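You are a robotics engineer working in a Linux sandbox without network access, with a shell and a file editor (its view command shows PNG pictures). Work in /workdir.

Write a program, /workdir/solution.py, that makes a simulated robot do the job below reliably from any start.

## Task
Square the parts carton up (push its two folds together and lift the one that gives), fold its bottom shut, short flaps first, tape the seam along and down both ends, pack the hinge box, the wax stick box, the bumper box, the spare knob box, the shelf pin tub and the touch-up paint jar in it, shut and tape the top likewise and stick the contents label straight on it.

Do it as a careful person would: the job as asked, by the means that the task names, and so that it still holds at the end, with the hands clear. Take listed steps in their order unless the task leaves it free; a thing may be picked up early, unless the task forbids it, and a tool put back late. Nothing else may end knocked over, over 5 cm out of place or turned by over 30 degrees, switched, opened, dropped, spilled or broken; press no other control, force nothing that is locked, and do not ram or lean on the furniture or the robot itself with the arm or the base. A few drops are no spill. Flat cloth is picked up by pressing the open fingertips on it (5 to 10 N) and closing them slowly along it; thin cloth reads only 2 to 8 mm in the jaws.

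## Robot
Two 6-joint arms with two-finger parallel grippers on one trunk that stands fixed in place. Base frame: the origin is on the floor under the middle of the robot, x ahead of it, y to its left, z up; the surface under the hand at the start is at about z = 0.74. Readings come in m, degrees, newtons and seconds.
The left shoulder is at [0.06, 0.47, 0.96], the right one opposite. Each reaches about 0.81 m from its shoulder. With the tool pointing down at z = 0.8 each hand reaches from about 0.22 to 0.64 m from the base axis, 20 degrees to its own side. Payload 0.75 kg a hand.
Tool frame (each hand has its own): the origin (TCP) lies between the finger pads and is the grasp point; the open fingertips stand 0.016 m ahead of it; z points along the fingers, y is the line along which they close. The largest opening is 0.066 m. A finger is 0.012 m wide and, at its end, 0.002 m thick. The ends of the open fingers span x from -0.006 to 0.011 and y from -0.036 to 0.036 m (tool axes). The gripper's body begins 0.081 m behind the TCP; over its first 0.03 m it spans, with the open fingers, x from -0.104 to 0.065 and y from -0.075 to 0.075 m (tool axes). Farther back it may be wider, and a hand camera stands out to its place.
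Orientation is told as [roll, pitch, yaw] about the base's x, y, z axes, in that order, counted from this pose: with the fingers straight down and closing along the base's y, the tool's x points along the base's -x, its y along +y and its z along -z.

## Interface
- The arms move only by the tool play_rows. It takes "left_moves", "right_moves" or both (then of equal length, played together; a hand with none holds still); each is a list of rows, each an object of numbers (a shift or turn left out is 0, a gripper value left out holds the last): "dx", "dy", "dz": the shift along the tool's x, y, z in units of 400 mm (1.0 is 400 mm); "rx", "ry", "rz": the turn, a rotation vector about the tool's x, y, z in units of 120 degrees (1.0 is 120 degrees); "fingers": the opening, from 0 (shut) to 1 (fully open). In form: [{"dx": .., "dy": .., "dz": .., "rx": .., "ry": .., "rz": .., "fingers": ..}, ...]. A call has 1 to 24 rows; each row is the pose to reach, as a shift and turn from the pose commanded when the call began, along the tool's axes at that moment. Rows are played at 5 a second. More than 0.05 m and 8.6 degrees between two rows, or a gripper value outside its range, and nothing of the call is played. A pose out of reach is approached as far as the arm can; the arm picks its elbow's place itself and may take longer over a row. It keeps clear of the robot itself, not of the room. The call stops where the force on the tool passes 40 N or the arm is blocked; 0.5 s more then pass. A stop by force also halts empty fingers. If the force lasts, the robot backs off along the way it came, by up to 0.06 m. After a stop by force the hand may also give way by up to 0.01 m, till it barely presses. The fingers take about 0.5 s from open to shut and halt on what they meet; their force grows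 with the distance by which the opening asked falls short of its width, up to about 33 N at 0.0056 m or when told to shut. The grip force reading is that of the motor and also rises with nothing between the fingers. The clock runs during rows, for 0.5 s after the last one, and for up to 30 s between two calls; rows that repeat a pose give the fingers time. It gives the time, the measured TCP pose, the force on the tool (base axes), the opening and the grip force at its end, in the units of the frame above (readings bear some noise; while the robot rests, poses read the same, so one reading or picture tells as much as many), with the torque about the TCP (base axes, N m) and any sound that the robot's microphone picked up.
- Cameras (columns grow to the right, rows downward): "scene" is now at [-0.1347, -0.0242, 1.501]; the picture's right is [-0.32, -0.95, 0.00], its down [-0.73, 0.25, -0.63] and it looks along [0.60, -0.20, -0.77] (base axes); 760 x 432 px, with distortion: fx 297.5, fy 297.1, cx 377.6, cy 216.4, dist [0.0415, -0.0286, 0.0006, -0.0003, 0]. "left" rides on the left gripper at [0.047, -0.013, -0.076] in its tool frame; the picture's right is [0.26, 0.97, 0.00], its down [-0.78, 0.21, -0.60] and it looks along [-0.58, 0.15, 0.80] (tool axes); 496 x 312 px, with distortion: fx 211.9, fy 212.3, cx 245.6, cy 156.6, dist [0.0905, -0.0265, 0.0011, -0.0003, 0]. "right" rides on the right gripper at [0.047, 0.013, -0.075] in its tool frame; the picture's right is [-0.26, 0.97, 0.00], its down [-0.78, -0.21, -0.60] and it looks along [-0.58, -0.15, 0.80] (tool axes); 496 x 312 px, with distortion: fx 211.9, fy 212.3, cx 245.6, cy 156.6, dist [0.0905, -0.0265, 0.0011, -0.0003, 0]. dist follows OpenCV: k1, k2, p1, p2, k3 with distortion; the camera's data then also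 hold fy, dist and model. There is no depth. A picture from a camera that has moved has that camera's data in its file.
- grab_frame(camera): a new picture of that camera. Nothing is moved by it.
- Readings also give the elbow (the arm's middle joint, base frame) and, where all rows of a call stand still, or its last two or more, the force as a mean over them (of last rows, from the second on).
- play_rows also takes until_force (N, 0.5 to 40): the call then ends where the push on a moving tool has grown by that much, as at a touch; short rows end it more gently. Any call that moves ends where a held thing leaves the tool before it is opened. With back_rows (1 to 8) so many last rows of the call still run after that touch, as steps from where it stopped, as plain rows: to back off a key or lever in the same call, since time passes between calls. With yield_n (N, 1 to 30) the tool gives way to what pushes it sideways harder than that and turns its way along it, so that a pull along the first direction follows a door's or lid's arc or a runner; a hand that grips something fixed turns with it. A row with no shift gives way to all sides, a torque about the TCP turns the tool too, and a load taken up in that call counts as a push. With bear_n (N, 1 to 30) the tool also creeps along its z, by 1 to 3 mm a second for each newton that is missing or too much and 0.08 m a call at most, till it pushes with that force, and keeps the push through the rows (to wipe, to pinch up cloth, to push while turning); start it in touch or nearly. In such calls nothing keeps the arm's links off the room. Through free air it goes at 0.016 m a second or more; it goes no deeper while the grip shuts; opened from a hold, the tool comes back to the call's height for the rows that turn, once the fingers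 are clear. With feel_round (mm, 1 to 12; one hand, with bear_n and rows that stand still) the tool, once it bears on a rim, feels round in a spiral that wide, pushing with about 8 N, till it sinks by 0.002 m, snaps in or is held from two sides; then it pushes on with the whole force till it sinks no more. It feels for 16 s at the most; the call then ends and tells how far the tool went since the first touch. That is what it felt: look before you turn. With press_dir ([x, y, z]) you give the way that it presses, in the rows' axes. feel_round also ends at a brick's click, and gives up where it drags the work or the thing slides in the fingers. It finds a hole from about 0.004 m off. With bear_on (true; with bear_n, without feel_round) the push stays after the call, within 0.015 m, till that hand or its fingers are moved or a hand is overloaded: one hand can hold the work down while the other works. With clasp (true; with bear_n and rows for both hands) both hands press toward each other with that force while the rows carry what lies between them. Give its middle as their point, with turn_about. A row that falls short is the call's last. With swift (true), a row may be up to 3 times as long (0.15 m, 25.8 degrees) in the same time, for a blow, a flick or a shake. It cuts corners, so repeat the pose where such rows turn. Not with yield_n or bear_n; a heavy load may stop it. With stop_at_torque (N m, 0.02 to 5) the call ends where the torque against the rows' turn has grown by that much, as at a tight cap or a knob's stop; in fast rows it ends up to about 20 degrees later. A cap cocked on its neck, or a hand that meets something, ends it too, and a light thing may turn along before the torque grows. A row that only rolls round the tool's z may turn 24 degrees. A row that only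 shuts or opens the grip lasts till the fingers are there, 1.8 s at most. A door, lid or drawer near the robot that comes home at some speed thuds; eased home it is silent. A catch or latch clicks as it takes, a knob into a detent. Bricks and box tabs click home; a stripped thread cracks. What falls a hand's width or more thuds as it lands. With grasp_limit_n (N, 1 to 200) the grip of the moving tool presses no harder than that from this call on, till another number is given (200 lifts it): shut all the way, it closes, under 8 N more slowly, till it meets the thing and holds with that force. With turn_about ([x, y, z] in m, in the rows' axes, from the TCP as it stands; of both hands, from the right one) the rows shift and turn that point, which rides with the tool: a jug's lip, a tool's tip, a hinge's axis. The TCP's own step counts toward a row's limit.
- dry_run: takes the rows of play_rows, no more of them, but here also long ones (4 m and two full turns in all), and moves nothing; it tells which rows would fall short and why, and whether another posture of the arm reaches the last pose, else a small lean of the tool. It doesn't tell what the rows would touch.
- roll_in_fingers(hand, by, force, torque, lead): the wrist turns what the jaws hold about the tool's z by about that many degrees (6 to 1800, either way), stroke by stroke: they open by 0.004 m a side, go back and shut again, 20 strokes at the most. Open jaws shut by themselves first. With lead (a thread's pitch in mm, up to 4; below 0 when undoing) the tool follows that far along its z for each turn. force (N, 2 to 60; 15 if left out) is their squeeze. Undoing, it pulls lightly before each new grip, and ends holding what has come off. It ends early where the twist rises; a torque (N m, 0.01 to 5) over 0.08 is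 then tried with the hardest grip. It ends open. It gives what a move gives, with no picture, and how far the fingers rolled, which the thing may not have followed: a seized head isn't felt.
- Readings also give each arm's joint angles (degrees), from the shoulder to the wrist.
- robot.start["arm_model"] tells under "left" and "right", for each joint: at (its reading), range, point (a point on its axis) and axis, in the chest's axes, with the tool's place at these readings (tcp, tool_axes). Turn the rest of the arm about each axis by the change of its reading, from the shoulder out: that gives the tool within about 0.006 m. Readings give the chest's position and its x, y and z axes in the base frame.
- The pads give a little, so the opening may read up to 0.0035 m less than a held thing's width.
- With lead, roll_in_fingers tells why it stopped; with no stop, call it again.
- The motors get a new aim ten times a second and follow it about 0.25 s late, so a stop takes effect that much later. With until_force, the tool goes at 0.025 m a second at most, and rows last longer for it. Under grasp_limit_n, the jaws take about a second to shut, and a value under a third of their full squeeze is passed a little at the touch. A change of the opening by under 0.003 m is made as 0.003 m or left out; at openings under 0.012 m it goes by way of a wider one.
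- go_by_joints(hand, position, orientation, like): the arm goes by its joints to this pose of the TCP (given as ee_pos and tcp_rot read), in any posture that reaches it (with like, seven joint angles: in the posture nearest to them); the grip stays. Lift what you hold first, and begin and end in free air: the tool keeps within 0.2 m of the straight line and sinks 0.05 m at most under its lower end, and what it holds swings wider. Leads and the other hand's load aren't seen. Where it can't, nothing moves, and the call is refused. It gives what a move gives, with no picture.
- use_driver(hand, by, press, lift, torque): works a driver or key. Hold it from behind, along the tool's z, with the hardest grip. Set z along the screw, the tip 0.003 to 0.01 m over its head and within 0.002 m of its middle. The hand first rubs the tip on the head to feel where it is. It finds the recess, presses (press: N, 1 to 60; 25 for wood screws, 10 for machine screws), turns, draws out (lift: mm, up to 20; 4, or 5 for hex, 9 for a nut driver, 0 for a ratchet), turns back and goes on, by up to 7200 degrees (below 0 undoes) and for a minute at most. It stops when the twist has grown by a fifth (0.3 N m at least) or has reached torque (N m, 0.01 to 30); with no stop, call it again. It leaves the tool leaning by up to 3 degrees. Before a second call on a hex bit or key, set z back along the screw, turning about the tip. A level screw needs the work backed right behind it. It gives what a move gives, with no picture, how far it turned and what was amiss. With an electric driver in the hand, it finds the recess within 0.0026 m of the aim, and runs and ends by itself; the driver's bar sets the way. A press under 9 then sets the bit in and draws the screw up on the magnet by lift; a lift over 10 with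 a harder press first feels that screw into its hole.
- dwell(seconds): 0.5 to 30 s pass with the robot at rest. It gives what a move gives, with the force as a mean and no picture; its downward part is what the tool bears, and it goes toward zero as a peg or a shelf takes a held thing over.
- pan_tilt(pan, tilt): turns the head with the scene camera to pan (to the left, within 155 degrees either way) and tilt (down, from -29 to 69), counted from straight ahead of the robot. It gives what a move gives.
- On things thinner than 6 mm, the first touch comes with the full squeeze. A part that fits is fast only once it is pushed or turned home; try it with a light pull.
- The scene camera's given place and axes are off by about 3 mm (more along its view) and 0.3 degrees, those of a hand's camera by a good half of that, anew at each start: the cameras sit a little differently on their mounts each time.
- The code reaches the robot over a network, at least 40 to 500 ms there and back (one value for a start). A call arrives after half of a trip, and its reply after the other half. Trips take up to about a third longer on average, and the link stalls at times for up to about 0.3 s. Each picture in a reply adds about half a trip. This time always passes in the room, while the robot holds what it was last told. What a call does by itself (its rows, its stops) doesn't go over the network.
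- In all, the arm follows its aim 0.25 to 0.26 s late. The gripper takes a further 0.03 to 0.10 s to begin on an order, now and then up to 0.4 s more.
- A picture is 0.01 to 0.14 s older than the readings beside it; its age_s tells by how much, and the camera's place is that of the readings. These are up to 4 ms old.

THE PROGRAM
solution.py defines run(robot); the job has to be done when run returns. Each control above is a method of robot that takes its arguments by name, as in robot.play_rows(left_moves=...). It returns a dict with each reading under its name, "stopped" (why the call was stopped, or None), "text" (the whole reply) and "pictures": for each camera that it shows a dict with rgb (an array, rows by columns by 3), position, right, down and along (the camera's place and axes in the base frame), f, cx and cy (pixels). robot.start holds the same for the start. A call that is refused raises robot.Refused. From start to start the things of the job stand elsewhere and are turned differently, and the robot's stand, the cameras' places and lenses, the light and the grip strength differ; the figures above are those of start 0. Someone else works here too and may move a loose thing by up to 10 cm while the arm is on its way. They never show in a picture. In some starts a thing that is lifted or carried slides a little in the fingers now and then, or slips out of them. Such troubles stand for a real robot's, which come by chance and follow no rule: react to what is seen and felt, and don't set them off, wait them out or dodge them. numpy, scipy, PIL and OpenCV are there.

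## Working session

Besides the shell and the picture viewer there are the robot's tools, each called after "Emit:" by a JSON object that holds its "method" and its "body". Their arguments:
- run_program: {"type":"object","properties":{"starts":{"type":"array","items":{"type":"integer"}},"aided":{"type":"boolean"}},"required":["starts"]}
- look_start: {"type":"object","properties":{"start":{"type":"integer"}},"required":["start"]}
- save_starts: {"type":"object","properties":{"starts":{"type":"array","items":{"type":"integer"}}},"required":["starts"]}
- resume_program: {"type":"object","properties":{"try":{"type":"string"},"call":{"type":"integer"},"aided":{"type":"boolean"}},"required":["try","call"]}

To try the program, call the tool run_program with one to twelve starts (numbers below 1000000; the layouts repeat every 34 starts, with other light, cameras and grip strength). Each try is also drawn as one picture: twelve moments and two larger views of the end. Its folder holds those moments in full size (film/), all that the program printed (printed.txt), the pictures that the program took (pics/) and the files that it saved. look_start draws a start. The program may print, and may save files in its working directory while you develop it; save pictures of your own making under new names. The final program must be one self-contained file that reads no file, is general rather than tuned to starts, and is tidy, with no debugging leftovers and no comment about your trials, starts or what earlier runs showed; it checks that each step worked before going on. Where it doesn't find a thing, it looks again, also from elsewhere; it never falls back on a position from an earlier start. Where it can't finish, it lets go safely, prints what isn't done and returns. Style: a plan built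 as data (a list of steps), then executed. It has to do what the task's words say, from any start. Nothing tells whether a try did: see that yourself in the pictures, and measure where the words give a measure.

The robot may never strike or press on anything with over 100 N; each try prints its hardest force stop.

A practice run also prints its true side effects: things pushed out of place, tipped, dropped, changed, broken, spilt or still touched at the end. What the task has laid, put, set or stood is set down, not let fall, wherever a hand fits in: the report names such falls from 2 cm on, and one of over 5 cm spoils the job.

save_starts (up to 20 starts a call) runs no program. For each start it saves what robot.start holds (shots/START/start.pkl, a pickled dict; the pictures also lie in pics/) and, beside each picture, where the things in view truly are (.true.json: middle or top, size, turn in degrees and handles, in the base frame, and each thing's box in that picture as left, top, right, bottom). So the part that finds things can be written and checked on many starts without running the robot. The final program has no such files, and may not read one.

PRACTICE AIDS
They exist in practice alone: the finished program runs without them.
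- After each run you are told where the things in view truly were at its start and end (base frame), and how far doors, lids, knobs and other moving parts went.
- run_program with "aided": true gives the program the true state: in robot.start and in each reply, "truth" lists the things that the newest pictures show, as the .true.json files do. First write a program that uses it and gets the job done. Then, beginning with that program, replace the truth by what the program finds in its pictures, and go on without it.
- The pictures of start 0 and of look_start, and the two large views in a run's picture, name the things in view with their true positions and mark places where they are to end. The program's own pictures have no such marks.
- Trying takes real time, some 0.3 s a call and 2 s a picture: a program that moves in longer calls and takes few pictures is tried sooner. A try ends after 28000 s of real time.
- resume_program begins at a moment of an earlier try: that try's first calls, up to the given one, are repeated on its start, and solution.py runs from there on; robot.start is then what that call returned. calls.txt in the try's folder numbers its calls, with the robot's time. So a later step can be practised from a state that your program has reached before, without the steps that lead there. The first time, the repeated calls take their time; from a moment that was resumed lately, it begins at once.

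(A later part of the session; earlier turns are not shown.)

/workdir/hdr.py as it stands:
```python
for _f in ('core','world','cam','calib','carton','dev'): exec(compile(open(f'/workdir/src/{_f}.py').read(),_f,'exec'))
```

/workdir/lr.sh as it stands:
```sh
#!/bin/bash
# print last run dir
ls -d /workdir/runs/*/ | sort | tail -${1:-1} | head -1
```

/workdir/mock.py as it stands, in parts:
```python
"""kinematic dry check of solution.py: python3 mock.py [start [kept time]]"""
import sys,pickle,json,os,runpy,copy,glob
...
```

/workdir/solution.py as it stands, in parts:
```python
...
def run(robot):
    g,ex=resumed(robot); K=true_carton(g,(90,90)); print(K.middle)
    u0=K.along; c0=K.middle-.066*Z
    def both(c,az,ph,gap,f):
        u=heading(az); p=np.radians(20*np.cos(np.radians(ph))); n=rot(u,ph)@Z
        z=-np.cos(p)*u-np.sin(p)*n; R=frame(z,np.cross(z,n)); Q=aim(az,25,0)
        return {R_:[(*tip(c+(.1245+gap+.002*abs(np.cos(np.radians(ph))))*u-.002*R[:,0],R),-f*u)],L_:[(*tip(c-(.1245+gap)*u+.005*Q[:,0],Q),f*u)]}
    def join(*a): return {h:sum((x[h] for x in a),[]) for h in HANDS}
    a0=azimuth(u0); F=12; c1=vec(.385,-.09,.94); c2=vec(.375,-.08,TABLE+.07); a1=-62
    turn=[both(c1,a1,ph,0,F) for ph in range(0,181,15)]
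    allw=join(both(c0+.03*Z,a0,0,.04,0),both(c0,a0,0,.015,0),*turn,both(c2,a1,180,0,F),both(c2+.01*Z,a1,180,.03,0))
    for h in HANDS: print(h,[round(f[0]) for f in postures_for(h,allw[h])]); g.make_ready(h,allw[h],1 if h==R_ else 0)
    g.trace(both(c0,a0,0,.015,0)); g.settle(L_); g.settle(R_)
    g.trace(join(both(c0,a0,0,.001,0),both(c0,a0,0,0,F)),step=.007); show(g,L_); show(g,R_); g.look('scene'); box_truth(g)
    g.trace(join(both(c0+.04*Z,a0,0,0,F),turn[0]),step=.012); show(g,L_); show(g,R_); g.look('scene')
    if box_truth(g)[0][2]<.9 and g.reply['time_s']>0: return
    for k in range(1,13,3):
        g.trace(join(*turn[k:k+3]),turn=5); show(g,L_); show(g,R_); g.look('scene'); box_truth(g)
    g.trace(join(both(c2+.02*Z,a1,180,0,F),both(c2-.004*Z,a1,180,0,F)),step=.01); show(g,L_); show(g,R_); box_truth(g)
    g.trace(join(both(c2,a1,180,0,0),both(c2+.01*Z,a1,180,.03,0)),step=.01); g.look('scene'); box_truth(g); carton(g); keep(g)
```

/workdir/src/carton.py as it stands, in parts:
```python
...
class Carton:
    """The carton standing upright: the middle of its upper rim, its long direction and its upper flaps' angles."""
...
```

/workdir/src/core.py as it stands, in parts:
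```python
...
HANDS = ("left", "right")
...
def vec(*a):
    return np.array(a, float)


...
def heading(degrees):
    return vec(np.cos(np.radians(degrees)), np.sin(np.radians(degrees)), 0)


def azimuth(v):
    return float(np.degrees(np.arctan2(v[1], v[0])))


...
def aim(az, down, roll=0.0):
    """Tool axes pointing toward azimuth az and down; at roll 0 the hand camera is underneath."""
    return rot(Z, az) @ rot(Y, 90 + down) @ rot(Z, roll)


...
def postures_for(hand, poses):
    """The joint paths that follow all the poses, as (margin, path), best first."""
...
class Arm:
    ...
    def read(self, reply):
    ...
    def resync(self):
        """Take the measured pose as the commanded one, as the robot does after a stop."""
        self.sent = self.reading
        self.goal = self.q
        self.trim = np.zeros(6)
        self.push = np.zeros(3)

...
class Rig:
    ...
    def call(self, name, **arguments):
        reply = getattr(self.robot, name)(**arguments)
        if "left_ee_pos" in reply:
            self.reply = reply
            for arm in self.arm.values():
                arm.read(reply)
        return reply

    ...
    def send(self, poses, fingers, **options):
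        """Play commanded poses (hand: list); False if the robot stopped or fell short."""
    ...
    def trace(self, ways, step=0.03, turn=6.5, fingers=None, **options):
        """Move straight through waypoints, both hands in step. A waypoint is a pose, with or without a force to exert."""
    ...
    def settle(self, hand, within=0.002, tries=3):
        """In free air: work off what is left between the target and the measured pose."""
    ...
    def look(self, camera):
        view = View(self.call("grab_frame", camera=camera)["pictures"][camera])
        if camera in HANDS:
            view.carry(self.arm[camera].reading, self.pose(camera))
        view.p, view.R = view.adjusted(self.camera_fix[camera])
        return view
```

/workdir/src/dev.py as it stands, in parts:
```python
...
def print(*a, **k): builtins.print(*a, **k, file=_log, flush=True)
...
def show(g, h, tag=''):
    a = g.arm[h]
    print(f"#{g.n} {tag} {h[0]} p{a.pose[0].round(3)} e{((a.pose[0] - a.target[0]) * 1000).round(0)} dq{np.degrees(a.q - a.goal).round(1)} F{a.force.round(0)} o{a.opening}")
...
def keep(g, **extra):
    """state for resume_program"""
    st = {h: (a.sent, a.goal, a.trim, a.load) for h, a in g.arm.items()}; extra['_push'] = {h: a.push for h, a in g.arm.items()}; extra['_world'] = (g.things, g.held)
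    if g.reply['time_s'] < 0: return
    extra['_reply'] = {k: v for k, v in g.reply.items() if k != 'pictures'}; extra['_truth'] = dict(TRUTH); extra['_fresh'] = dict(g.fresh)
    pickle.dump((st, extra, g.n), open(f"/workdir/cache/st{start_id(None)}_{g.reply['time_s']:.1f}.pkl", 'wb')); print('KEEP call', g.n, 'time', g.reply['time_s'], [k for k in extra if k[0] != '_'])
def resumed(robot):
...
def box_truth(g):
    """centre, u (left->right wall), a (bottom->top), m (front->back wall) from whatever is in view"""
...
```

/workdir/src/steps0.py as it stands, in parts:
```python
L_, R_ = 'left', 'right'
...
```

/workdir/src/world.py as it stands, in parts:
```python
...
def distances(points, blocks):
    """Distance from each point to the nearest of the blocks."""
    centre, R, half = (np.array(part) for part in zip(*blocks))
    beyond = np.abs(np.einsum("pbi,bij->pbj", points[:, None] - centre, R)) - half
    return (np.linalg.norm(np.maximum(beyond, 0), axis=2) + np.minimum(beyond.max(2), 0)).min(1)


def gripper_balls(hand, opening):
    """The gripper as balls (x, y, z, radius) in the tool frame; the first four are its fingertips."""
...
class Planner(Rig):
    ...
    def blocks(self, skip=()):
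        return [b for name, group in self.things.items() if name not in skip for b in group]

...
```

View /tmp/a.png

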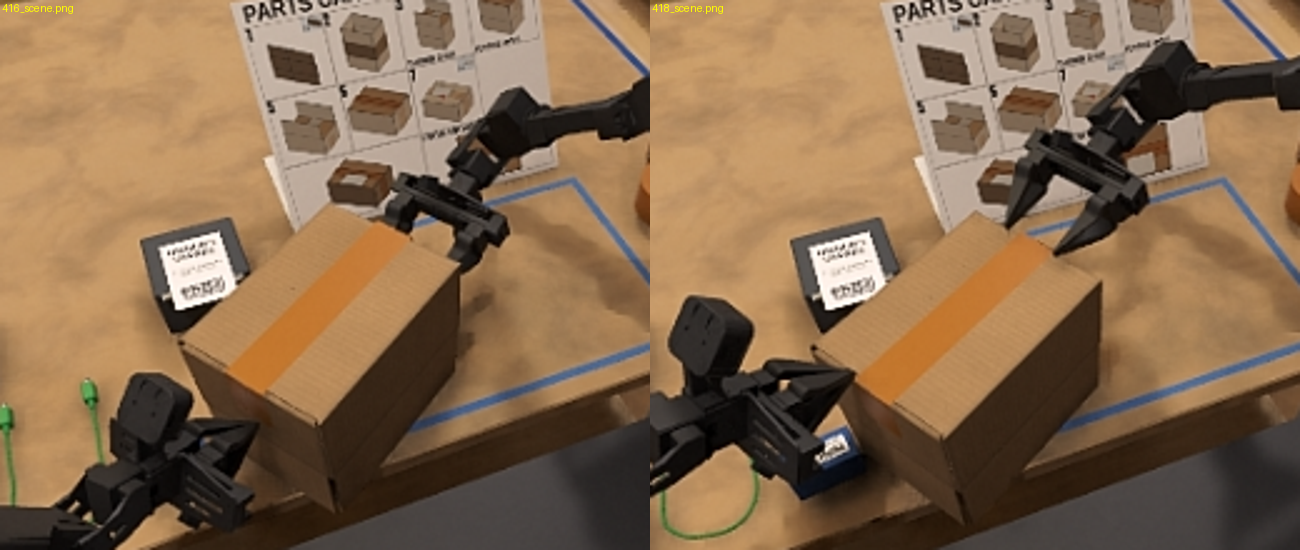

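```bash
cd /workdir; python3 - <<'E'
s=open('solution.py').read()
i=s.index("    g.trace(join(both(c0+.04*Z")
s=s[:i]+'''    keep(g)
    for k in range(1,9):
        g.trace(both(c0+.005*k*Z,a0,0,0,F),step=.005); show(g,L_); show(g,R_); box_truth(g)
    g.look('scene'); g.look(R_); g.look(L_)
'''
open('solution.py','w').write(s)
E
python3 mock.py 0 732.4
```

```text
mock ok
```

Emit:
{"method": "resume_program", "body": {"try": "054_start0", "call": 337, "aided": true}}

```text
start 0: the program ran to its end; ended at 768 s after 26 calls; force stops 0; side effects: spares carton right is still touched; spares carton left is still touched; picture: runs/061_start0/film.png
truly, at the start (base frame, m): hinge box middle [0.308, 0.049, 0.76], turned 97.0 degrees; parts carton inside top [0.425, -0.26, 0.828], turned -90.0 degrees; wax stick box middle [0.345, -0.045, 0.751], turned -89.0 degrees; bumper box middle [0.424, 0.112, 0.75], turned 159.0 degrees; spare knob box middle [0.42, -0.045, 0.76], turned -89.0 degrees; shelf pin tub middle [0.502, 0.003, 0.757], turned 146.0 degrees; touch-up paint jar middle [0.414, 0.019, 0.761], turned -159.0 degrees; contents label middle [0.59, 0.005, 0.815], turned -90.0 degrees; parts carton front bottom flap middle [0.376, -0.26, 0.742], turned to 0.0 degrees (shut 90.0, open 0.0); parts carton left bottom flap middle [0.38, -0.225, 0.749], turned to 0.0 degrees (shut 90.0, open 0.0); parts carton back bottom flap middle [0.376, -0.43, 0.752], turned to 0.0 degrees (shut 90.0, open 0.0); parts carton left wall middle [0.47, -0.225, 0.749], turned to 2.0 degrees (shut 90.0, open 0.0); parts carton back wall middle [0.47, -0.43, 0.752], turned to 178.0 degrees (shut 90.0, open 0.0); parts carton left top flap middle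 [0.56, -0.225, 0.749], turned to 0.0 degrees (shut 90.0, open 0.0); parts carton front top flap middle [0.564, -0.26, 0.742], turned to 0.0 degrees (shut 90.0, open 0.0); parts carton back top flap middle [0.564, -0.43, 0.752], turned to 0.0 degrees (shut 90.0, open 0.0)
truly, at the end (base frame, m): parts carton middle [0.308, -0.161, 0.876], turned -55.0 degrees; hinge box middle [0.361, 0.094, 0.76], turned 98.0 degrees; parts carton inside top [0.379, -0.111, 0.921], turned -55.0 degrees; spare knob box middle [0.355, 0.499, 0.76], turned 0.0 degrees; touch-up paint jar middle [0.446, 0.31, 0.761], turned -106.0 degrees; contents label middle [0.59, 0.005, 0.815], turned -90.0 degrees; parts carton right wall middle [0.449, -0.211, 0.876], turned to 89.3 degrees (shut 90.0, open 0.0); parts carton left wall middle [0.309, -0.012, 0.876], turned to 89.3 degrees (shut 90.0, open 0.0); parts carton left bottom flap middle [0.334, -0.048, 0.923], turned to 89.9 degrees (shut 90.0, open 0.0); parts carton right bottom flap middle [0.425, -0.176, 0.923], turned to 89.9 degrees (shut 90.0, open 0.0); parts carton right top flap middle [0.449, -0.211, 0.787], turned to -0.0 degrees (shut 90.0, open 0.0); parts carton left top flap middle [0.309, -0.012, 0.787], turned to -0.0 degrees (shut 90.0, open 0.0); parts carton front bottom flap middle [0.343, -0.136, 0.927], turned to 90.2 degrees (shut 90.0, open 0.0); parts carton back bottom flap middle [0.415, -0.087, 0.927], turned to 90.2 degrees (shut 90.0, open 0.0); parts carton back wall middle [0.451, -0.063, 0.876], turned to 90.7 degrees (shut 90.0, open 0.0); parts carton front top flap middle [0.308, -0.16, 0.783], turned to 1.1 degrees (shut 90.0, open 0.0)
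truly, parts that move: parts carton front bottom flap turns from 90 (shut) to 0 (open) degrees: 0 at the start, 0 to 90.2 on the way, 90.2 at the end; parts carton left bottom flap turns from 90 (shut) to 0 (open) degrees: 0 at the start, 0 to 90 on the way, 89.9 at the end; parts carton back bottom flap turns from 90 (shut) to 0 (open) degrees: 0 at the start, 0 to 90.3 on the way, 90.2 at the end; parts carton left wall turns from 90 (shut) to 0 (open) degrees: 2 at the start, 2 to 89.3 on the way, 89.3 at the end; parts carton back wall turns from 90 (shut) to 0 (open) degrees: 178 at the start, 90.7 to 178 on the way, 90.7 at the end; parts carton left top flap turns from 90 (shut) to 0 (open) degrees: 0 at the start, 0 to 0 on the way, -0 at the end; parts carton front top flap turns from 90 (shut) to 0 (open) degrees: 0 at the start, 0 to 1.2 on the way, 1.1 at the end; parts carton back top flap turns from 90 (shut) to 0 (open) degrees: 0 at the start, 0 to 1.3 on the way, 1.3 at the end
```

```bash
cd /workdir; cut -c1-170 $(./lr.sh)/log.txt
```

```text
   box c[ 0.381 -0.115  0.876] u[ 0.56 -0.83  0.  ] a[ 0.  0. -1.] th89 n6 res2.3
[ 0.3815 -0.1153  0.9272]
left [16]
right [17]
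#99  l p[ 0.303 -0.001  0.865] e[ 1. -2.  2.] dq[ 0.1  0.  -0.4  0.3  0.2 -0.2] F[-9. 14.  0.] o0.0
#99  r p[ 0.458 -0.233  0.861] e[-4.  0. -4.] dq[ 0.1 -0.   1.  -0.1 -0.4 -0.5] F[14. -9. -3.] o0.0659
   box c[ 0.379 -0.112  0.876] u[ 0.58 -0.82  0.  ] a[-0. -0. -1.] th89 n11 res3.1
KEEP call 100 time 757.3 []
#101  l p[ 0.304 -0.001  0.867] e[ 2. -2. -1.] dq[ 0.2  0.5 -0.5  0.6 -0.3 -0.3] F[-8. 10. -4.] o0.0
#101  r p[ 0.457 -0.233  0.864] e[-4.  0. -6.] dq[ 0.1  0.5  0.8 -0.  -0.1 -0. ] F[ -1. -11.  -2.] o0.0659
   box c[ 0.379 -0.112  0.876] u[ 0.57 -0.82  0.  ] a[-0. -0. -1.] th89 n11 res2.6
#102  l p[ 0.304 -0.     0.873] e[ 2. -1. -1.] dq[ 0.2  0.5 -0.4  0.  -0.2  0.1] F[-5.  6. -4.] o0.0
#102  r p[ 0.457 -0.233  0.87 ] e[-4.  0. -5.] dq[ 0.1  0.3  0.8 -0.1 -0.1 -0.1] F[ 7. -9. -3.] o0.0659
   box c[ 0.379 -0.112  0.876] u[ 0.58 -0.82 -0.  ] a[-0. -0. -1.] th89 n11 res2.9
#103  l p[ 0.302 -0.001  0.88 ] e[ 0. -3.  2.] dq[-0.3  0.2 -0.4 -0.6 -0.4  0.4] F[-7.  8. -2.] o0.0
#103  r p[ 0.458 -0.233  0.876] e[-4.  0. -4.] dq[ 0.1 -0.   1.1 -0.1 -0.4 -0.4] F[17. -7. -2.] o0.0659
   box c[ 0.379 -0.112  0.876] u[ 0.58 -0.82  0.  ] a[-0. -0. -1.] th89 n11 res3.0
#104  l p[ 0.303 -0.001  0.882] e[ 1. -2. -1.] dq[-0.1  0.6 -0.5 -0.4 -0.4  0.3] F[-8. 11. -4.] o0.0
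#104  r p[ 0.457 -0.232  0.881] e[-4.  0. -4.] dq[ 0.2 -0.   1.1 -0.1 -0.3 -0.3] F[ 2. -9. -1.] o0.0659
   box c[ 0.379 -0.111  0.876] u[ 0.58 -0.82  0.  ] a[-0. -0. -1.] th89 n11 res2.9
#105  l p[ 0.302 -0.001  0.889] e[ 0. -2.  1.] dq[-0.1  0.2 -0.5 -0.1 -0.1  0.2] F[-8.  8. -3.] o0.0
#105  r p[ 0.457 -0.233  0.885] e[-5.  0. -5.] dq[ 0.1  0.2  1.1 -0.1 -0.2 -0.2] F[  3. -10.  -2.] o0.0659
   box c[ 0.379 -0.112  0.876] u[ 0.58 -0.82  0.  ] a[-0. -0. -1.] th89 n11 res3.1
#106  l p[ 0.302 -0.002  0.894] e[ 0. -3.  1.] dq[-0.2  0.4 -0.6 -0.2 -0.2 -0. ] F[-4.  5. -1.] o0.0
#106  r p[ 0.458 -0.233  0.891] e[-4.  0. -4.] dq[ 0.1 -0.   0.9 -0.3 -0.3 -0.2] F[ -0. -11.  -1.] o0.0659
   box c[ 0.379 -0.112  0.876] u[ 0.58 -0.82 -0.  ] a[-0. -0. -1.] th89 n11 res2.4
#107  l p[ 0.303 -0.001  0.9  ] e[ 1. -2.  2.] dq[ 0.   0.3 -0.4  0.1 -0.4 -0.1] F[-4.  7. -4.] o0.0
#107  r p[ 0.457 -0.233  0.893] e[-4. -0. -7.] dq[ 0.1  0.4  1.  -0.1 -0.3 -0.3] F[ 7. -8. -3.] o0.0659
   box c[ 0.379 -0.112  0.876] u[ 0.57 -0.82 -0.  ] a[-0. -0. -1.] th89 n11 res2.2
#108  l p[ 0.304 -0.001  0.906] e[ 2. -2.  2.] dq[ 0.2  0.  -0.4  0.6 -0.  -0.3] F[-9.  9. -3.] o0.0
#108  r p[ 0.457 -0.233  0.899] e[-4.  0. -6.] dq[ 0.1  0.2  1.  -0.1 -0.2 -0.3] F[ 6. -9. -2.] o0.0659
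   box c[ 0.379 -0.112  0.876] u[ 0.58 -0.82 -0.  ] a[-0. -0. -1.] th89 n11 res2.9
```

```bash
cd /workdir; grep -n " 757.[0-9] s" runs/061_start0/calls.txt; cat hdr.py - > solution.py <<'E'
exec(open('/workdir/src/steps0.py').read()); exec(open('/workdir/src/steps1.py').read())
def run(robot):
    g,ex=resumed(robot)
    def both(c,az,pl,pr,gap,f,yaw=0):
        u=heading(az); R=aim(az+180+yaw,pr,180); Q=aim(az+yaw,pl,0)
        return {R_:[(*tip(c+(.1255+gap)*u,R),-f*u)],L_:[(*tip(c-(.1255+gap)*u,Q),f*u)]}
    def join(*a): return {h:sum((x[h] for x in a),[]) for h in HANDS}
    for name,pl,pr,F,ol,orr in (('as is 24N',25,20,24,0,1),('open 12',25,20,12,1,1),('square open',8,0,12,1,1),('square shut',8,0,12,0,0),('official',8,0,0,1,1)):
        g.look('scene'); c,u,a,m=box_truth(g); az=azimuth(u); c=vec(*c[:2],.885); print(name)
        g.trace(both(c,az,pl,pr,.015,0),fingers={L_:ol,R_:orr}); g.settle(L_); g.settle(R_)
        if F:
            g.trace(join(both(c,az,pl,pr,.001,0),both(c,az,pl,pr,0,F)),step=.007)
            g.trace(both(c+.025*Z,az,pl,pr,0,F),step=.0125); show(g,L_); show(g,R_); box_truth(g); g.call('dwell',seconds=2); box_truth(g)
            g.trace(both(c,az,pl,pr,0,F),step=.0125)
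        else:
            g.trace(both(c,az,pl,pr,-.002,0),step=.007)
            g.send({h:[g.arm[h].sent]*10 for h in HANDS},{},clasp=True,bear_n=12); show(g,L_); show(g,R_)
            for h in HANDS: g.arm[h].resync()
            g.send({h:[(g.arm[h].sent[0]+k*.005*Z,g.arm[h].sent[1]) for k in range(7)] for h in HANDS},{},clasp=True,bear_n=12); show(g,L_); show(g,R_); box_truth(g); g.call('dwell',seconds=2); box_truth(g)
E
python3 mock.py 0 757.3
```

```text
351:351 757.3 s play_rows
352:352 757.3 s grab_frame
mock ok
```

Emit:
{"method": "resume_program", "body": {"try": "061_start0", "call": 352, "aided": true}}

```text
start 0: the program ran to its end; ended at 815 s after 40 calls; force stops 0; side effects: spares carton right is still touched; spares carton left is still touched; picture: runs/062_start0/film.png
truly, at the start (base frame, m): hinge box middle [0.308, 0.049, 0.76], turned 97.0 degrees; parts carton inside top [0.425, -0.26, 0.828], turned -90.0 degrees; wax stick box middle [0.345, -0.045, 0.751], turned -89.0 degrees; bumper box middle [0.424, 0.112, 0.75], turned 159.0 degrees; spare knob box middle [0.42, -0.045, 0.76], turned -89.0 degrees; shelf pin tub middle [0.502, 0.003, 0.757], turned 146.0 degrees; touch-up paint jar middle [0.414, 0.019, 0.761], turned -159.0 degrees; contents label middle [0.59, 0.005, 0.815], turned -90.0 degrees; parts carton front bottom flap middle [0.376, -0.26, 0.742], turned to 0.0 degrees (shut 90.0, open 0.0); parts carton left bottom flap middle [0.38, -0.225, 0.749], turned to 0.0 degrees (shut 90.0, open 0.0); parts carton back bottom flap middle [0.376, -0.43, 0.752], turned to 0.0 degrees (shut 90.0, open 0.0); parts carton left wall middle [0.47, -0.225, 0.749], turned to 2.0 degrees (shut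 90.0, open 0.0); parts carton back wall middle [0.47, -0.43, 0.752], turned to 178.0 degrees (shut 90.0, open 0.0); parts carton left top flap middle [0.56, -0.225, 0.749], turned to 0.0 degrees (shut 90.0, open 0.0); parts carton front top flap middle [0.564, -0.26, 0.742], turned to 0.0 degrees (shut 90.0, open 0.0); parts carton back top flap middle [0.564, -0.43, 0.752], turned to 0.0 degrees (shut 90.0, open 0.0)
truly, at the end (base frame, m): parts carton middle [0.309, -0.149, 0.893], turned -59.0 degrees; hinge box middle [0.361, 0.094, 0.76], turned 98.0 degrees; parts carton inside top [0.383, -0.101, 0.936], turned -59.0 degrees; wax stick box middle [0.393, 0.407, 0.751], turned 1.0 degrees; spare knob box middle [0.355, 0.499, 0.76], turned 0.0 degrees; touch-up paint jar middle [0.446, 0.31, 0.761], turned -106.0 degrees; contents label middle [0.59, 0.005, 0.815], turned -90.0 degrees; parts carton left wall middle [0.321, 0.0, 0.886], turned to 89.2 degrees (shut 90.0, open 0.0); parts carton right wall middle [0.448, -0.208, 0.898], turned to 89.2 degrees (shut 90.0, open 0.0); parts carton left bottom flap middle [0.342, -0.035, 0.935], turned to 89.8 degrees (shut 90.0, open 0.0); parts carton right bottom flap middle [0.425, -0.169, 0.943], turned to 89.8 degrees (shut 90.0, open 0.0); parts carton right top flap middle [0.449, -0.213, 0.808], turned to -0.0 degrees (shut 90.0, open 0.0); parts carton left top flap middle [0.322, -0.005, 0.796], turned to 0.0 degrees (shut 90.0, open 0.0); parts carton back bottom flap middle [0.421, -0.08, 0.942], turned to 90.0 degrees (shut 90.0, open 0.0); parts carton front bottom flap middle [0.345, -0.124, 0.943], turned to 90.1 degrees (shut 90.0, open 0.0); parts carton back wall middle [0.459, -0.06, 0.891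], turned to 90.8 degrees (shut 90.0, open 0.0)
truly, parts that move: parts carton front bottom flap turns from 90 (shut) to 0 (open) degrees: 0 at the start, 0 to 90.2 on the way, 90.1 at the end; parts carton left bottom flap turns from 90 (shut) to 0 (open) degrees: 0 at the start, 0 to 90 on the way, 89.8 at the end; parts carton back bottom flap turns from 90 (shut) to 0 (open) degrees: 0 at the start, 0 to 90.3 on the way, 90 at the end; parts carton left wall turns from 90 (shut) to 0 (open) degrees: 2 at the start, 2 to 89.3 on the way, 89.2 at the end; parts carton back wall turns from 90 (shut) to 0 (open) degrees: 178 at the start, 90.7 to 178 on the way, 90.8 at the end; parts carton left top flap turns from 90 (shut) to 0 (open) degrees: 0 at the start, 0 to 0 on the way, 0 at the end; parts carton front top flap turns from 90 (shut) to 0 (open) degrees: 0 at the start, 0 to 1.2 on the way, 1.1 at the end; parts carton back top flap turns from 90 (shut) to 0 (open) degrees: 0 at the start, 0 to 1.3 on the way, 1.3 at the end
```

```bash
cd /workdir; cut -c1-170 $(./lr.sh)/log.txt
```

```text
   box c[ 0.379 -0.112  0.876] u[ 0.58 -0.82  0.  ] a[-0. -0. -1.] th89 n11 res3.1
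as is 24N
#107  l p[ 0.301 -0.001  0.921] e[ 3. -3.  4.] dq[ 0.1  0.3 -0.6  0.4 -0.9 -0.5] F[-12.  15.  -2.] o0.0
#107  r p[ 0.461 -0.229  0.914] e[ 0. -2. -1.] dq[-0.3  0.2  0.2  0.2  0.1  0.1] F[ 20. -20.  -2.] o0.0659
   box c[ 0.38  -0.11   0.876] u[ 0.58 -0.82  0.  ] a[-0. -0. -1.] th89 n11 res2.6
   box c[ 0.38  -0.11   0.876] u[ 0.58 -0.82  0.  ] a[-0. -0. -1.] th89 n11 res2.6
   box c[ 0.38  -0.11   0.876] u[ 0.58 -0.81 -0.  ] a[-0.  0. -1.] th89 n10 res2.4
open 12
#116  l p[0.299 0.001 0.92 ] e[ 1. -3.  4.] dq[-0.2 -0.  -0.6 -0.9  0.   1.4] F[-7. 11. -1.] o0.0659
#116  r p[ 0.461 -0.226  0.912] e[-1. -1. -4.] dq[-0.2  0.4  0.4  0.2  0.1 -0.3] F[ 9. -9. -2.] o0.0659
   box c[ 0.38  -0.107  0.876] u[ 0.6 -0.8  0. ] a[-0. -0. -1.] th89 n10 res2.5
   box c[ 0.38  -0.107  0.876] u[ 0.6 -0.8  0. ] a[-0. -0. -1.] th89 n10 res2.5
   box c[ 0.38  -0.108  0.876] u[ 0.59 -0.81 -0.  ] a[-0. -0. -1.] th89 n10 res2.5
square open
#123  l p[0.297 0.004 0.913] e[ 1. -2.  1.] dq[ 0.1  0.4 -0.4  0.5 -0.4 -0.4] F[-7.  8. -4.] o0.0659
#123  r p[ 0.459 -0.22   0.904] e[-4.  2. -6.] dq[ 0.3  0.3  1.  -0.  -0.2 -0.2] F[ -0. -10.  -3.] o0.0659
   box c[ 0.377 -0.104  0.9  ] u[ 0.6 -0.8  0. ] a[-0. -0. -1.] th89 n10 res3.2
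   box c[ 0.378 -0.104  0.9  ] u[ 0.6 -0.8  0. ] a[ 0. -0. -1.] th89 n10 res2.9
   box c[ 0.378 -0.106  0.879] u[ 0.6 -0.8  0. ] a[ 0.01  0.   -1.  ] th89 n8 res2.1
square shut
#129  l p[0.294 0.005 0.91 ] e[ 0. -2. -2.] dq[ 0.1  0.7 -0.4  0.8 -0.4 -0.4] F[-8. 11. -2.] o0.0
#129  r p[ 0.463 -0.221  0.903] e[-0. -2. -7.] dq[-0.3  0.6  0.4 -0.2 -0.2 -0.1] F[ 14. -11.  -4.] o0.0
   box c[ 0.377 -0.105  0.898] u[ 0.43 -0.9   0.  ] a[ 0. -0. -1.] th89 n8 res1.6
   box c[ 0.377 -0.105  0.898] u[ 0.43 -0.9   0.  ] a[ 0. -0. -1.] th89 n8 res2.0
   box c[ 0.378 -0.106  0.878] u[ 0.43 -0.9   0.01] a[ 0.01 -0.01 -1.  ] th89 n8 res2.6
official
#138  l p[0.326 0.022 0.888] e[9. 2. 1.] dq[ 0.8 -0.2 -0.5 -0.5  1.  -0.1] F[-9. 22.  3.] o0.0659
#138  r p[ 0.442 -0.239  0.885] e[ 3. -7. -0.] dq[-1.1 -0.1  0.2 -0.1  0.  -0.2] F[  7. -14.  -2.] o0.0659
#139  l p[0.329 0.023 0.897] e[3. 1. 9.] dq[ 0.1 -3.  -0.1  0.   5.5 -1.4] F[ -3.  16. -10.] o0.0659
#139  r p[ 0.441 -0.238  0.906] e[-0.  1. 21.] dq[ 0.1 -3.4  1.3  0.3 -0.1  2.8] F[ 16. -15.  -7.] o0.0659
   box c[ 0.384 -0.104  0.891] u[ 0.52 -0.85  0.05] a[ 0.02 -0.05 -1.  ] th89 n8 res2.3
   box c[ 0.384 -0.104  0.892] u[ 0.52 -0.85  0.05] a[ 0.01 -0.05 -1.  ] th89 n8 res2.2
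```

```bash
cd /workdir
cat > /tmp/w/i1.py <<'E'
import json,numpy as np,cv2
np.set_printoptions(precision=2,suppress=True,linewidth=170)
im=np.full((5*230,4*440,3),255,np.uint8)
for n in range(20):
    T={}
    for c in('scene','left','right'):
        for t in json.load(open(f'/workdir/shots/{n}/pics/000_{c}.true.json'))['things']: T[t['name']]=t
    ox,oy=(n%4)*440,(n//4)*230
    P=lambda p:(int(ox+200-p[1]*330),int(oy+285-p[0]*330))
    def rect(c,s,yaw,col):
        a=np.radians(yaw);u=np.array([np.cos(a),np.sin(a)]);v=np.array([-u[1],u[0]])
        cv2.polylines(im,[np.array([P(np.array(c[:2])+i*u*s[0]/2+j*v*s[1]/2) for i,j in((1,1),(1,-1),(-1,-1),(-1,1))])],True,col,1)
    for k,t in T.items():
        if k.endswith(('box','tub','jar')): rect(t['centre'],t['size'],t['yaw'],(0,0,200))
        if k=='contents label':
            a=np.radians(t['yaw']+90); rect(np.array(t['centre'][:2])+.026*np.array([np.cos(a),np.sin(a)]),(.118,.12),t['yaw'],(0,0,0))
        if 'plug' in k: cv2.circle(im,P(t['centre']),3,(0,160,0),-1)
        if 'lead' in k: cv2.circle(im,P(t['centre']),2,(0,160,0),1)
        if k=='parts carton front top flap':
            ax=np.array(t['axis']); a=np.array(t['centre'])-t['pivot']; a/=np.linalg.norm(a); u=np.array([a[1],-a[0],0]); rect(np.array(t['pivot'])-.051*a+.085*u,(.41,.272),np.degrees(np.arctan2(u[1],u[0])),(30,120,160))
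    rect((.381,-.116),(.248,.178),-56,(255,150,0))
    for r in (.62,.74): cv2.ellipse(im,P((.06,.47)),(int(r*330),)*2,0,-50,-10,(200,200,200),1)
    cv2.line(im,P((.18,.55)),P((.18,-.7)),(120,120,120),1); cv2.putText(im,str(n),(ox+5,oy+40),0,.6,(0,0,0),2)
    far=[(k.split()[0],np.array(t['centre'][:2]),round(float(np.hypot(t['centre'][0]-.06,t['centre'][1]-.47)),2)) for k,t in T.items() if k.endswith(('box','tub','jar')) and np.hypot(t['centre'][0]-.06,t['centre'][1]-.47)>.68]
    print(n,sum(k.endswith(('box','tub','jar')) for k in T),*far)
cv2.imwrite('/tmp/a.png',im)
E
python3 /tmp/w/i1.py
```

```text
0 6
1 6 ('spare', array([ 0.46, -0.09]), 0.69) ('shelf', array([ 0.55, -0.09]), 0.75) ('touch-up', array([ 0.56, -0.02]), 0.7)
2 6 ('spare', array([ 0.54, -0.14]), 0.77) ('touch-up', array([ 0.43, -0.1 ]), 0.68)
3 6
4 6 ('spare', array([ 0.57, -0.15]), 0.81) ('touch-up', array([ 0.49, -0.1 ]), 0.71)
5 6 ('bumper', array([0.63, 0.08]), 0.69)
6 6 ('spare', array([ 0.5, -0.1]), 0.71)
7 6
8 6 ('shelf', array([ 0.61, -0.11]), 0.8) ('touch-up', array([ 0.51, -0.06]), 0.7)
9 6
10 6 ('spare', array([ 0.45, -0.1 ]), 0.69)
11 6
12 6 ('touch-up', array([ 0.54, -0.03]), 0.7)
13 6 ('wax', array([ 0.51, -0.04]), 0.68)
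14 6 ('wax', array([ 0.52, -0.06]), 0.7)
15 6
16 6 ('spare', array([ 0.47, -0.09]), 0.69)
17 6 ('shelf', array([ 0.59, -0.1 ]), 0.78)
18 6 ('spare', array([ 0.38, -0.17]), 0.71) ('shelf', array([ 0.55, -0.01]), 0.68) ('touch-up', array([ 0.47, -0.15]), 0.74)
19 6
```

View /tmp/a.png

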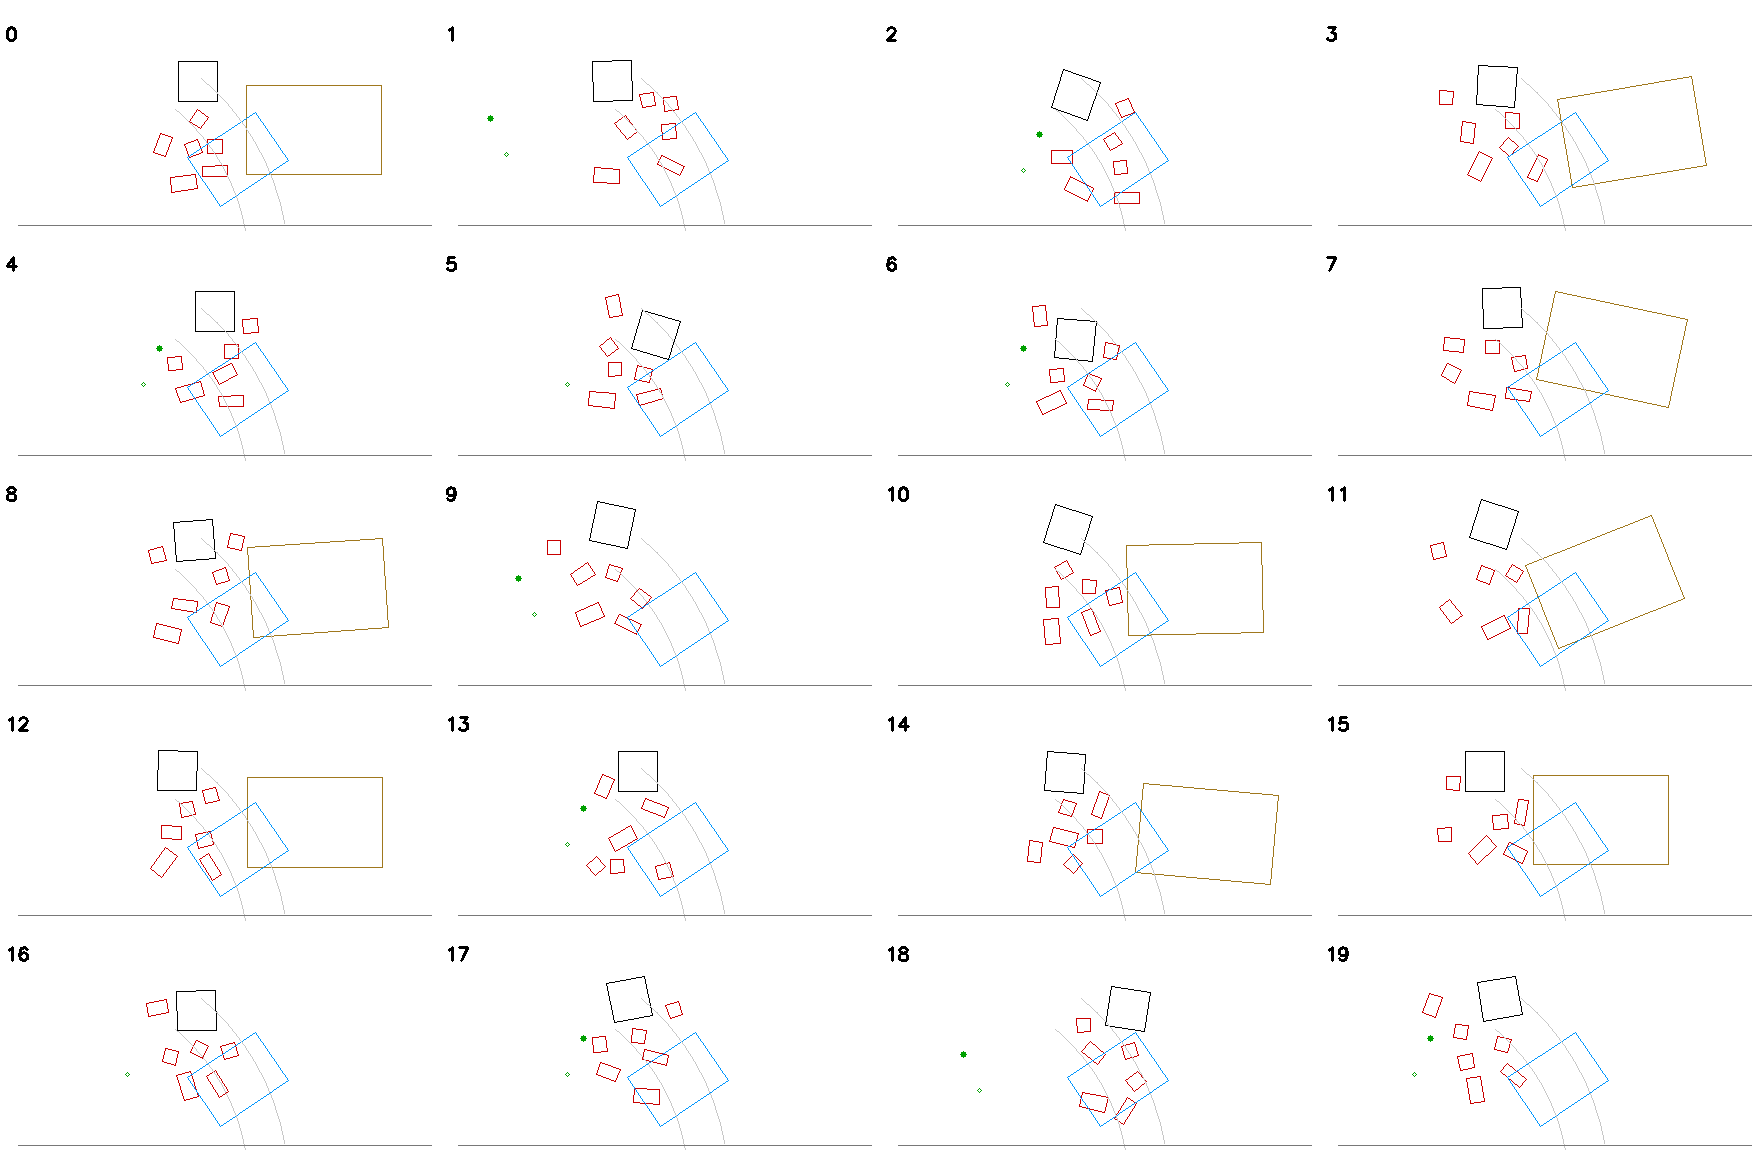

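```bash
cd /workdir
cat > /tmp/w/p1.py <<'E'
for _f in ('core','world','carton'): exec(open(f'/workdir/src/{_f}.py').read())
np.set_printoptions(precision=3,suppress=True,linewidth=170)
def tool(K,u,a,z,th,ln):
    R=np.column_stack([-K.along,K.across,-Z])     # camera toward -u
    return vec(*K.at(u,a)[:2],z), rot(K.along,ln)@rot(K.across,-th)@R
K=Carton((.36,-.05,.845),heading(-65)); B=K.blocks()
P={'wax':(-.060,-.034,.768,.032),'hinge':(.006,-.036,.779,.044),'knob':(-.026,.036,.779,.042),'jar':(.028,.036,.781,.041),'tub':(.003,-.036,.815,.041),'bumper':(0,.036,.81,.04),'bump far':(.066,-.034,.768,.04)}
best={}
for n,(u,a,z,w) in P.items():
    res=[]
    for th in range(-20,50,2):
        for ln in range(10,32,2):
            p,R=tool(K,u,a,z,th,np.sign(a)*ln); b=gripper_balls('left',w+.01); b=np.vstack([b,[0,0,-.2,.036]])
            res.append((min((distances(p+dz*Z+b[16:,:3]@R.T,B)-b[16:,3]).min() for dz in (0,.03,.06)),th,ln))
    res.sort(reverse=True); ok=[r for r in res if r[0]>res[0][0]-.0015]
    print(n,round(res[0][0],4),'th',sorted({r[1] for r in ok}),'lean',sorted({r[2] for r in ok})); best[n]=(int(np.median([r[1] for r in ok])),int(np.median([r[2] for r in ok])))
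for c in((.36,-.0),(.36,-.05),(.37,-.08),(.38,-.11)):
  for az in (-56,-70,-85):
    K=Carton((*c,.845),heading(az)); s=''
    for n,(u,a,z,w) in P.items():
        p,R=tool(K,u,a,z,best[n][0],np.sign(a)*best[n][1])
        try: s+=f" {n} {postures_for('left',[(p+(.975-z)*Z,R),(p,R)])[0][0]:.0f}"
        except OutOfReach: s+=f' {n} no'
    print(c,az,s)
E
python3 /tmp/w/p1.py
```

```text
wax 0.0077 th [-20, -18, -16, -14, -12, -10, -8] lean [20, 22]
hinge 0.01 th [2, 4, 6, 8, 10, 12] lean [22]
knob 0.0105 th [-10, -8, -6, -4, -2, 0, 2, 4, 6, 8, 10] lean [22]
jar 0.008 th [12, 14, 16, 18, 20, 22, 24, 26] lean [22, 24]
tub 0.0102 th [0, 2, 4, 6, 8, 10] lean [22]
bumper 0.0105 th [0, 2, 4, 6, 8, 10] lean [22]
bump far 0.0067 th [30, 32, 34, 36, 38, 40, 42, 44] lean [24, 26, 28, 30]
(0.36, -0.0) -56  wax 17 hinge 18 knob 20 jar 19 tub 21 bumper 21 bump far 19
(0.36, -0.0) -70  wax 14 hinge 16 knob 21 jar 21 tub 19 bumper 23 bump far 17
(0.36, -0.0) -85  wax 7 hinge 14 knob 23 jar 23 tub 11 bumper 24 bump far 14
(0.36, -0.05) -56  wax no hinge no knob no jar -1 tub no bumper no bump far 11
(0.36, -0.05) -70  wax no hinge no knob 4 jar 12 tub no bumper no bump far 9
(0.36, -0.05) -85  wax no hinge no knob 14 jar 14 tub no bumper 4 bump far 6
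(0.37, -0.08) -56  wax no hinge no knob no jar no tub no bumper no bump far 4
(0.37, -0.08) -70  wax no hinge no knob no jar no tub no bumper no bump far no
(0.37, -0.08) -85  wax no hinge no knob no jar no tub no bumper no bump far no
(0.38, -0.11) -56  wax no hinge no knob no jar no tub no bumper no bump far no
(0.38, -0.11) -70  wax no hinge no knob no jar no tub no bumper no bump far no
(0.38, -0.11) -85  wax no hinge no knob no jar no tub no bumper no bump far no
```

```bash
cd /workdir; sed -n '1,200p' runs/053_start0/solution.py | tail -n +3; echo ------; tail -n +3 runs/054_start0/solution.py; echo ------; tail -n +3 runs/044_start0/solution.py; echo -----; tail -n +3 runs/045_start0/solution.py
```

```text
def run(robot):
    g,ex=resumed(robot); grip=ex['grip']; a=g.arm[R_]; a.point=grip[1].T@(ROLLER-grip[0]); a.load=(4.3,a.load[1])
    K=true_carton(g,(90,90)); s=-K.along
    def to(a,h,l,f=(0,0),say=True,step=.01,settle=False):
        g.trace({R_:[(*gun_tool(grip,K.at(a,0,h),s,l),f[0]*s-f[1]*Z)]},step=step)
        if settle: g.settle(R_)
        if say: print(g.n,(a,h,l,f),gun_true(g,K,grip))
    to(.16,-.055,-66,step=.03,say=False); to(.14,-.055,-66,settle=True); to(.134,-.055,-66,(5,0)); to(.134,-.008,-66,(5,0))
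    to(.145,.02,-40,say=False); to(.108,.025,0,settle=True); to(.108,.012,0,(0,6)); to(.03,.012,5,(0,6))
    p,R=g.target(L_); g.trace({L_:[(p+.01*Z,R)]},step=.005); g.go(L_,p+.03*Z+.02*s); carton(g)
    side_hold(g,K,12,-.068,.055); g.look('scene'); K=true_carton(g,(90,90))
    to(-.108,.012,10,(0,6)); g.look('scene')
    to(-.115,.025,25,say=False); to(-.15,.015,60,say=False); to(-.148,-.014,75,settle=True); to(-.134,-.014,75,(-5,0)); carton(g)
    to(-.134,-.03,75,(-5,0)); to(-.134,-.06,75,(-5,0)); carton(g); g.look('scene'); keep(g,grip=grip)
    for l in (60,50,42,34,26): to(-.135-max(0,46-l)*.0004,-.06,l,(-3,0))
    to(-.17,-.06,40); to(-.21,-.05,60); to(-.25,-.04,60); carton(g); g.look('scene')
    keep(g,grip=grip)
    p,R=g.target(L_); g.go(L_,p+.03*Z-.03*R[:,2]); g.make_ready(R_,[gun_tool(grip,vec(.45,-.5,1.0),s,0)]); g.view_from(L_,K.at(-.24,.03,.08),K.at(-.12,0,-.02)); g.look('scene')
------
def run(robot):
    g,ex=resumed(robot); grip=ex['grip']; a=g.arm[R_]; a.point=grip[1].T@(ROLLER-grip[0])
    K=true_carton(g,(90,90)); s=-K.along
    def to(a,h,l,f=(0,0),c=0,step=.02):
        g.trace({R_:[(*gun_tool(grip,K.at(a,c,h),s,l),f[0]*s-f[1]*Z)]},step=step); print(g.n,(a,h,l,f),gun_true(g,K,grip))
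    to(-.155,-.06,70); to(-.16,-.03,50); to(-.16,0,35); to(-.16,.03,20); to(-.16,.06,10)
    p,R=g.target(L_); g.go(L_,p+.03*Z-.03*R[:,2])
    G=rot(Z,10); P=vec(.405,-.714,.769)+G@grip[0]; R=G@grip[1]
    g.things['feeder']=[block((.616,.005,.777),(.14,.12,.076))]
    g.make_ready(R_,[(P+.1*Z,R),(P,R)]); g.look('scene'); gun_state(g,grip); g.settle(R_); g.go(R_,P+.02*Z); g.settle(R_); g.go(R_,P,step=.01); a.load=NO_LOAD; a.point=np.zeros(3); g.go(R_,P); g.grip(R_,.62); g.held[R_]=None; g.go(R_,P+.1*Z); g.look('scene'); print(g.fresh.get('red tape gun'))
    g.view_from(R_,K.at(.26,-.08,.02),K.at(.12,0,-.04))
    g.view_from(L_,K.at(-.26,.03,.05),K.at(-.12,0,-.04))
    g.view_from(L_,vec(.46,.1,.92),vec(.56,0,.81))
    g.view_from(L_,vec(.52,.14,.88),vec(.55,0,.81))
    keep(g)
------
def run(robot):
    g,_=resumed(robot)
    K=true_carton(g)
    R={h:aim(azimuth(K.hinge('short',s)[1]),60,0) for h,s in ((L_,-1),(R_,1))}
    def way(a,b,M=1): return {h:flap_way(K,'short',s,R[h],np.linspace(a,b,int(abs(a-b)/12)+2),lambda a:np.interp(a,[60,110],[.068,.05]),lambda a:M*np.interp(a,[-3,15,45,90],[0,.3,.35,.12])) for h,s in ((L_,-1),(R_,1))}
    w=way(-18,140)
    for h in HANDS: g.make_ready(h,w[h],0); g.settle(h)
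    at=-18
    for top,back,t in ((125,55,0.5),(125,55,10),(125,55,30),(125,55,30),(135,55,30)):
        g.trace(way(at,top),step=0.015); show(g,L_,f'to {top}'); show(g,R_); carton(g); watch(g,1,t)
        g.trace(way(top,back,0),step=0.015); carton(g,'released'); watch(g,1,3)
        at=back
    watch(g,2,20)
    g.look('scene'); keep(g)
-----
def long_try(g,K):
    R={L_:aim(-100,52,180),R_:aim(35,60,180)}
    def way(a,b,M=1): return {h:flap_way(K,'long',s,R[h],np.linspace(a,b,int(abs(a-b)/12)+2),lambda a:0.066,lambda a:M*np.interp(a,[-3,15,45,90],[0,.4,.45,.3]),-0.04) for h,s in ((L_,1),(R_,-1))}
    w=way(-20,85)
    for h in (R_,L_): g.make_ready(h,w[h],0); g.settle(h)
    at=-20
    for top,back in ((15,15),(25,25),(35,35),(45,45),(65,65),(86,30)):
        g.trace(way(at,top),step=0.015); show(g,L_,f'to {top}'); show(g,R_); carton(g)
        if top in (25,45,86): g.look('scene')
        if g.reply['time_s']>0 and g.fresh['front bottom flap']['now']<top-20: g.trace(way(top,-20,0)); carton(g); return False
        if top>80: watch(g,2,5)
        if back!=top: g.trace(way(top,back,0),step=0.015); carton(g,'released'); watch(g,1,3)
        at=back
    return True
def run(robot):
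    g,_=resumed(robot)
    K=true_carton(g,(84,0))
    g.trace({h:[(g.target(h)[0]+0.05*Z,g.target(h)[1])] for h in HANDS})
    if long_try(g,K) and g.reply['time_s']>0: return keep(g)
    K=true_carton(g,(84,0))
    R={h:aim(azimuth(K.hinge('short',s)[1]),74,0) for h,s in ((L_,-1),(R_,1))}
    def way(a,b,M=1): return {h:flap_way(K,'short',s,R[h],np.linspace(a,b,int(abs(a-b)/12)+2),lambda a:.05,lambda a:M*.12) for h,s in ((L_,-1),(R_,1))}
    w=way(60,150)
    for h in HANDS: g.make_ready(h,[(w[h][0][0]+0.06*Z,R[h])]+w[h],0); g.settle(h)
    for a,b in ((60,130),(130,140),(140,150)):
        g.trace(way(a,b),step=0.015); show(g,L_,f'to {b}'); show(g,R_); carton(g)
    watch(g,1,12); g.trace(way(150,60,0),step=0.015); carton(g)
    g.trace({h:[(g.target(h)[0]+0.05*Z,g.target(h)[1])] for h in HANDS}); keep(g)
    long_try(g,true_carton(g,(88,0))); keep(g)
```

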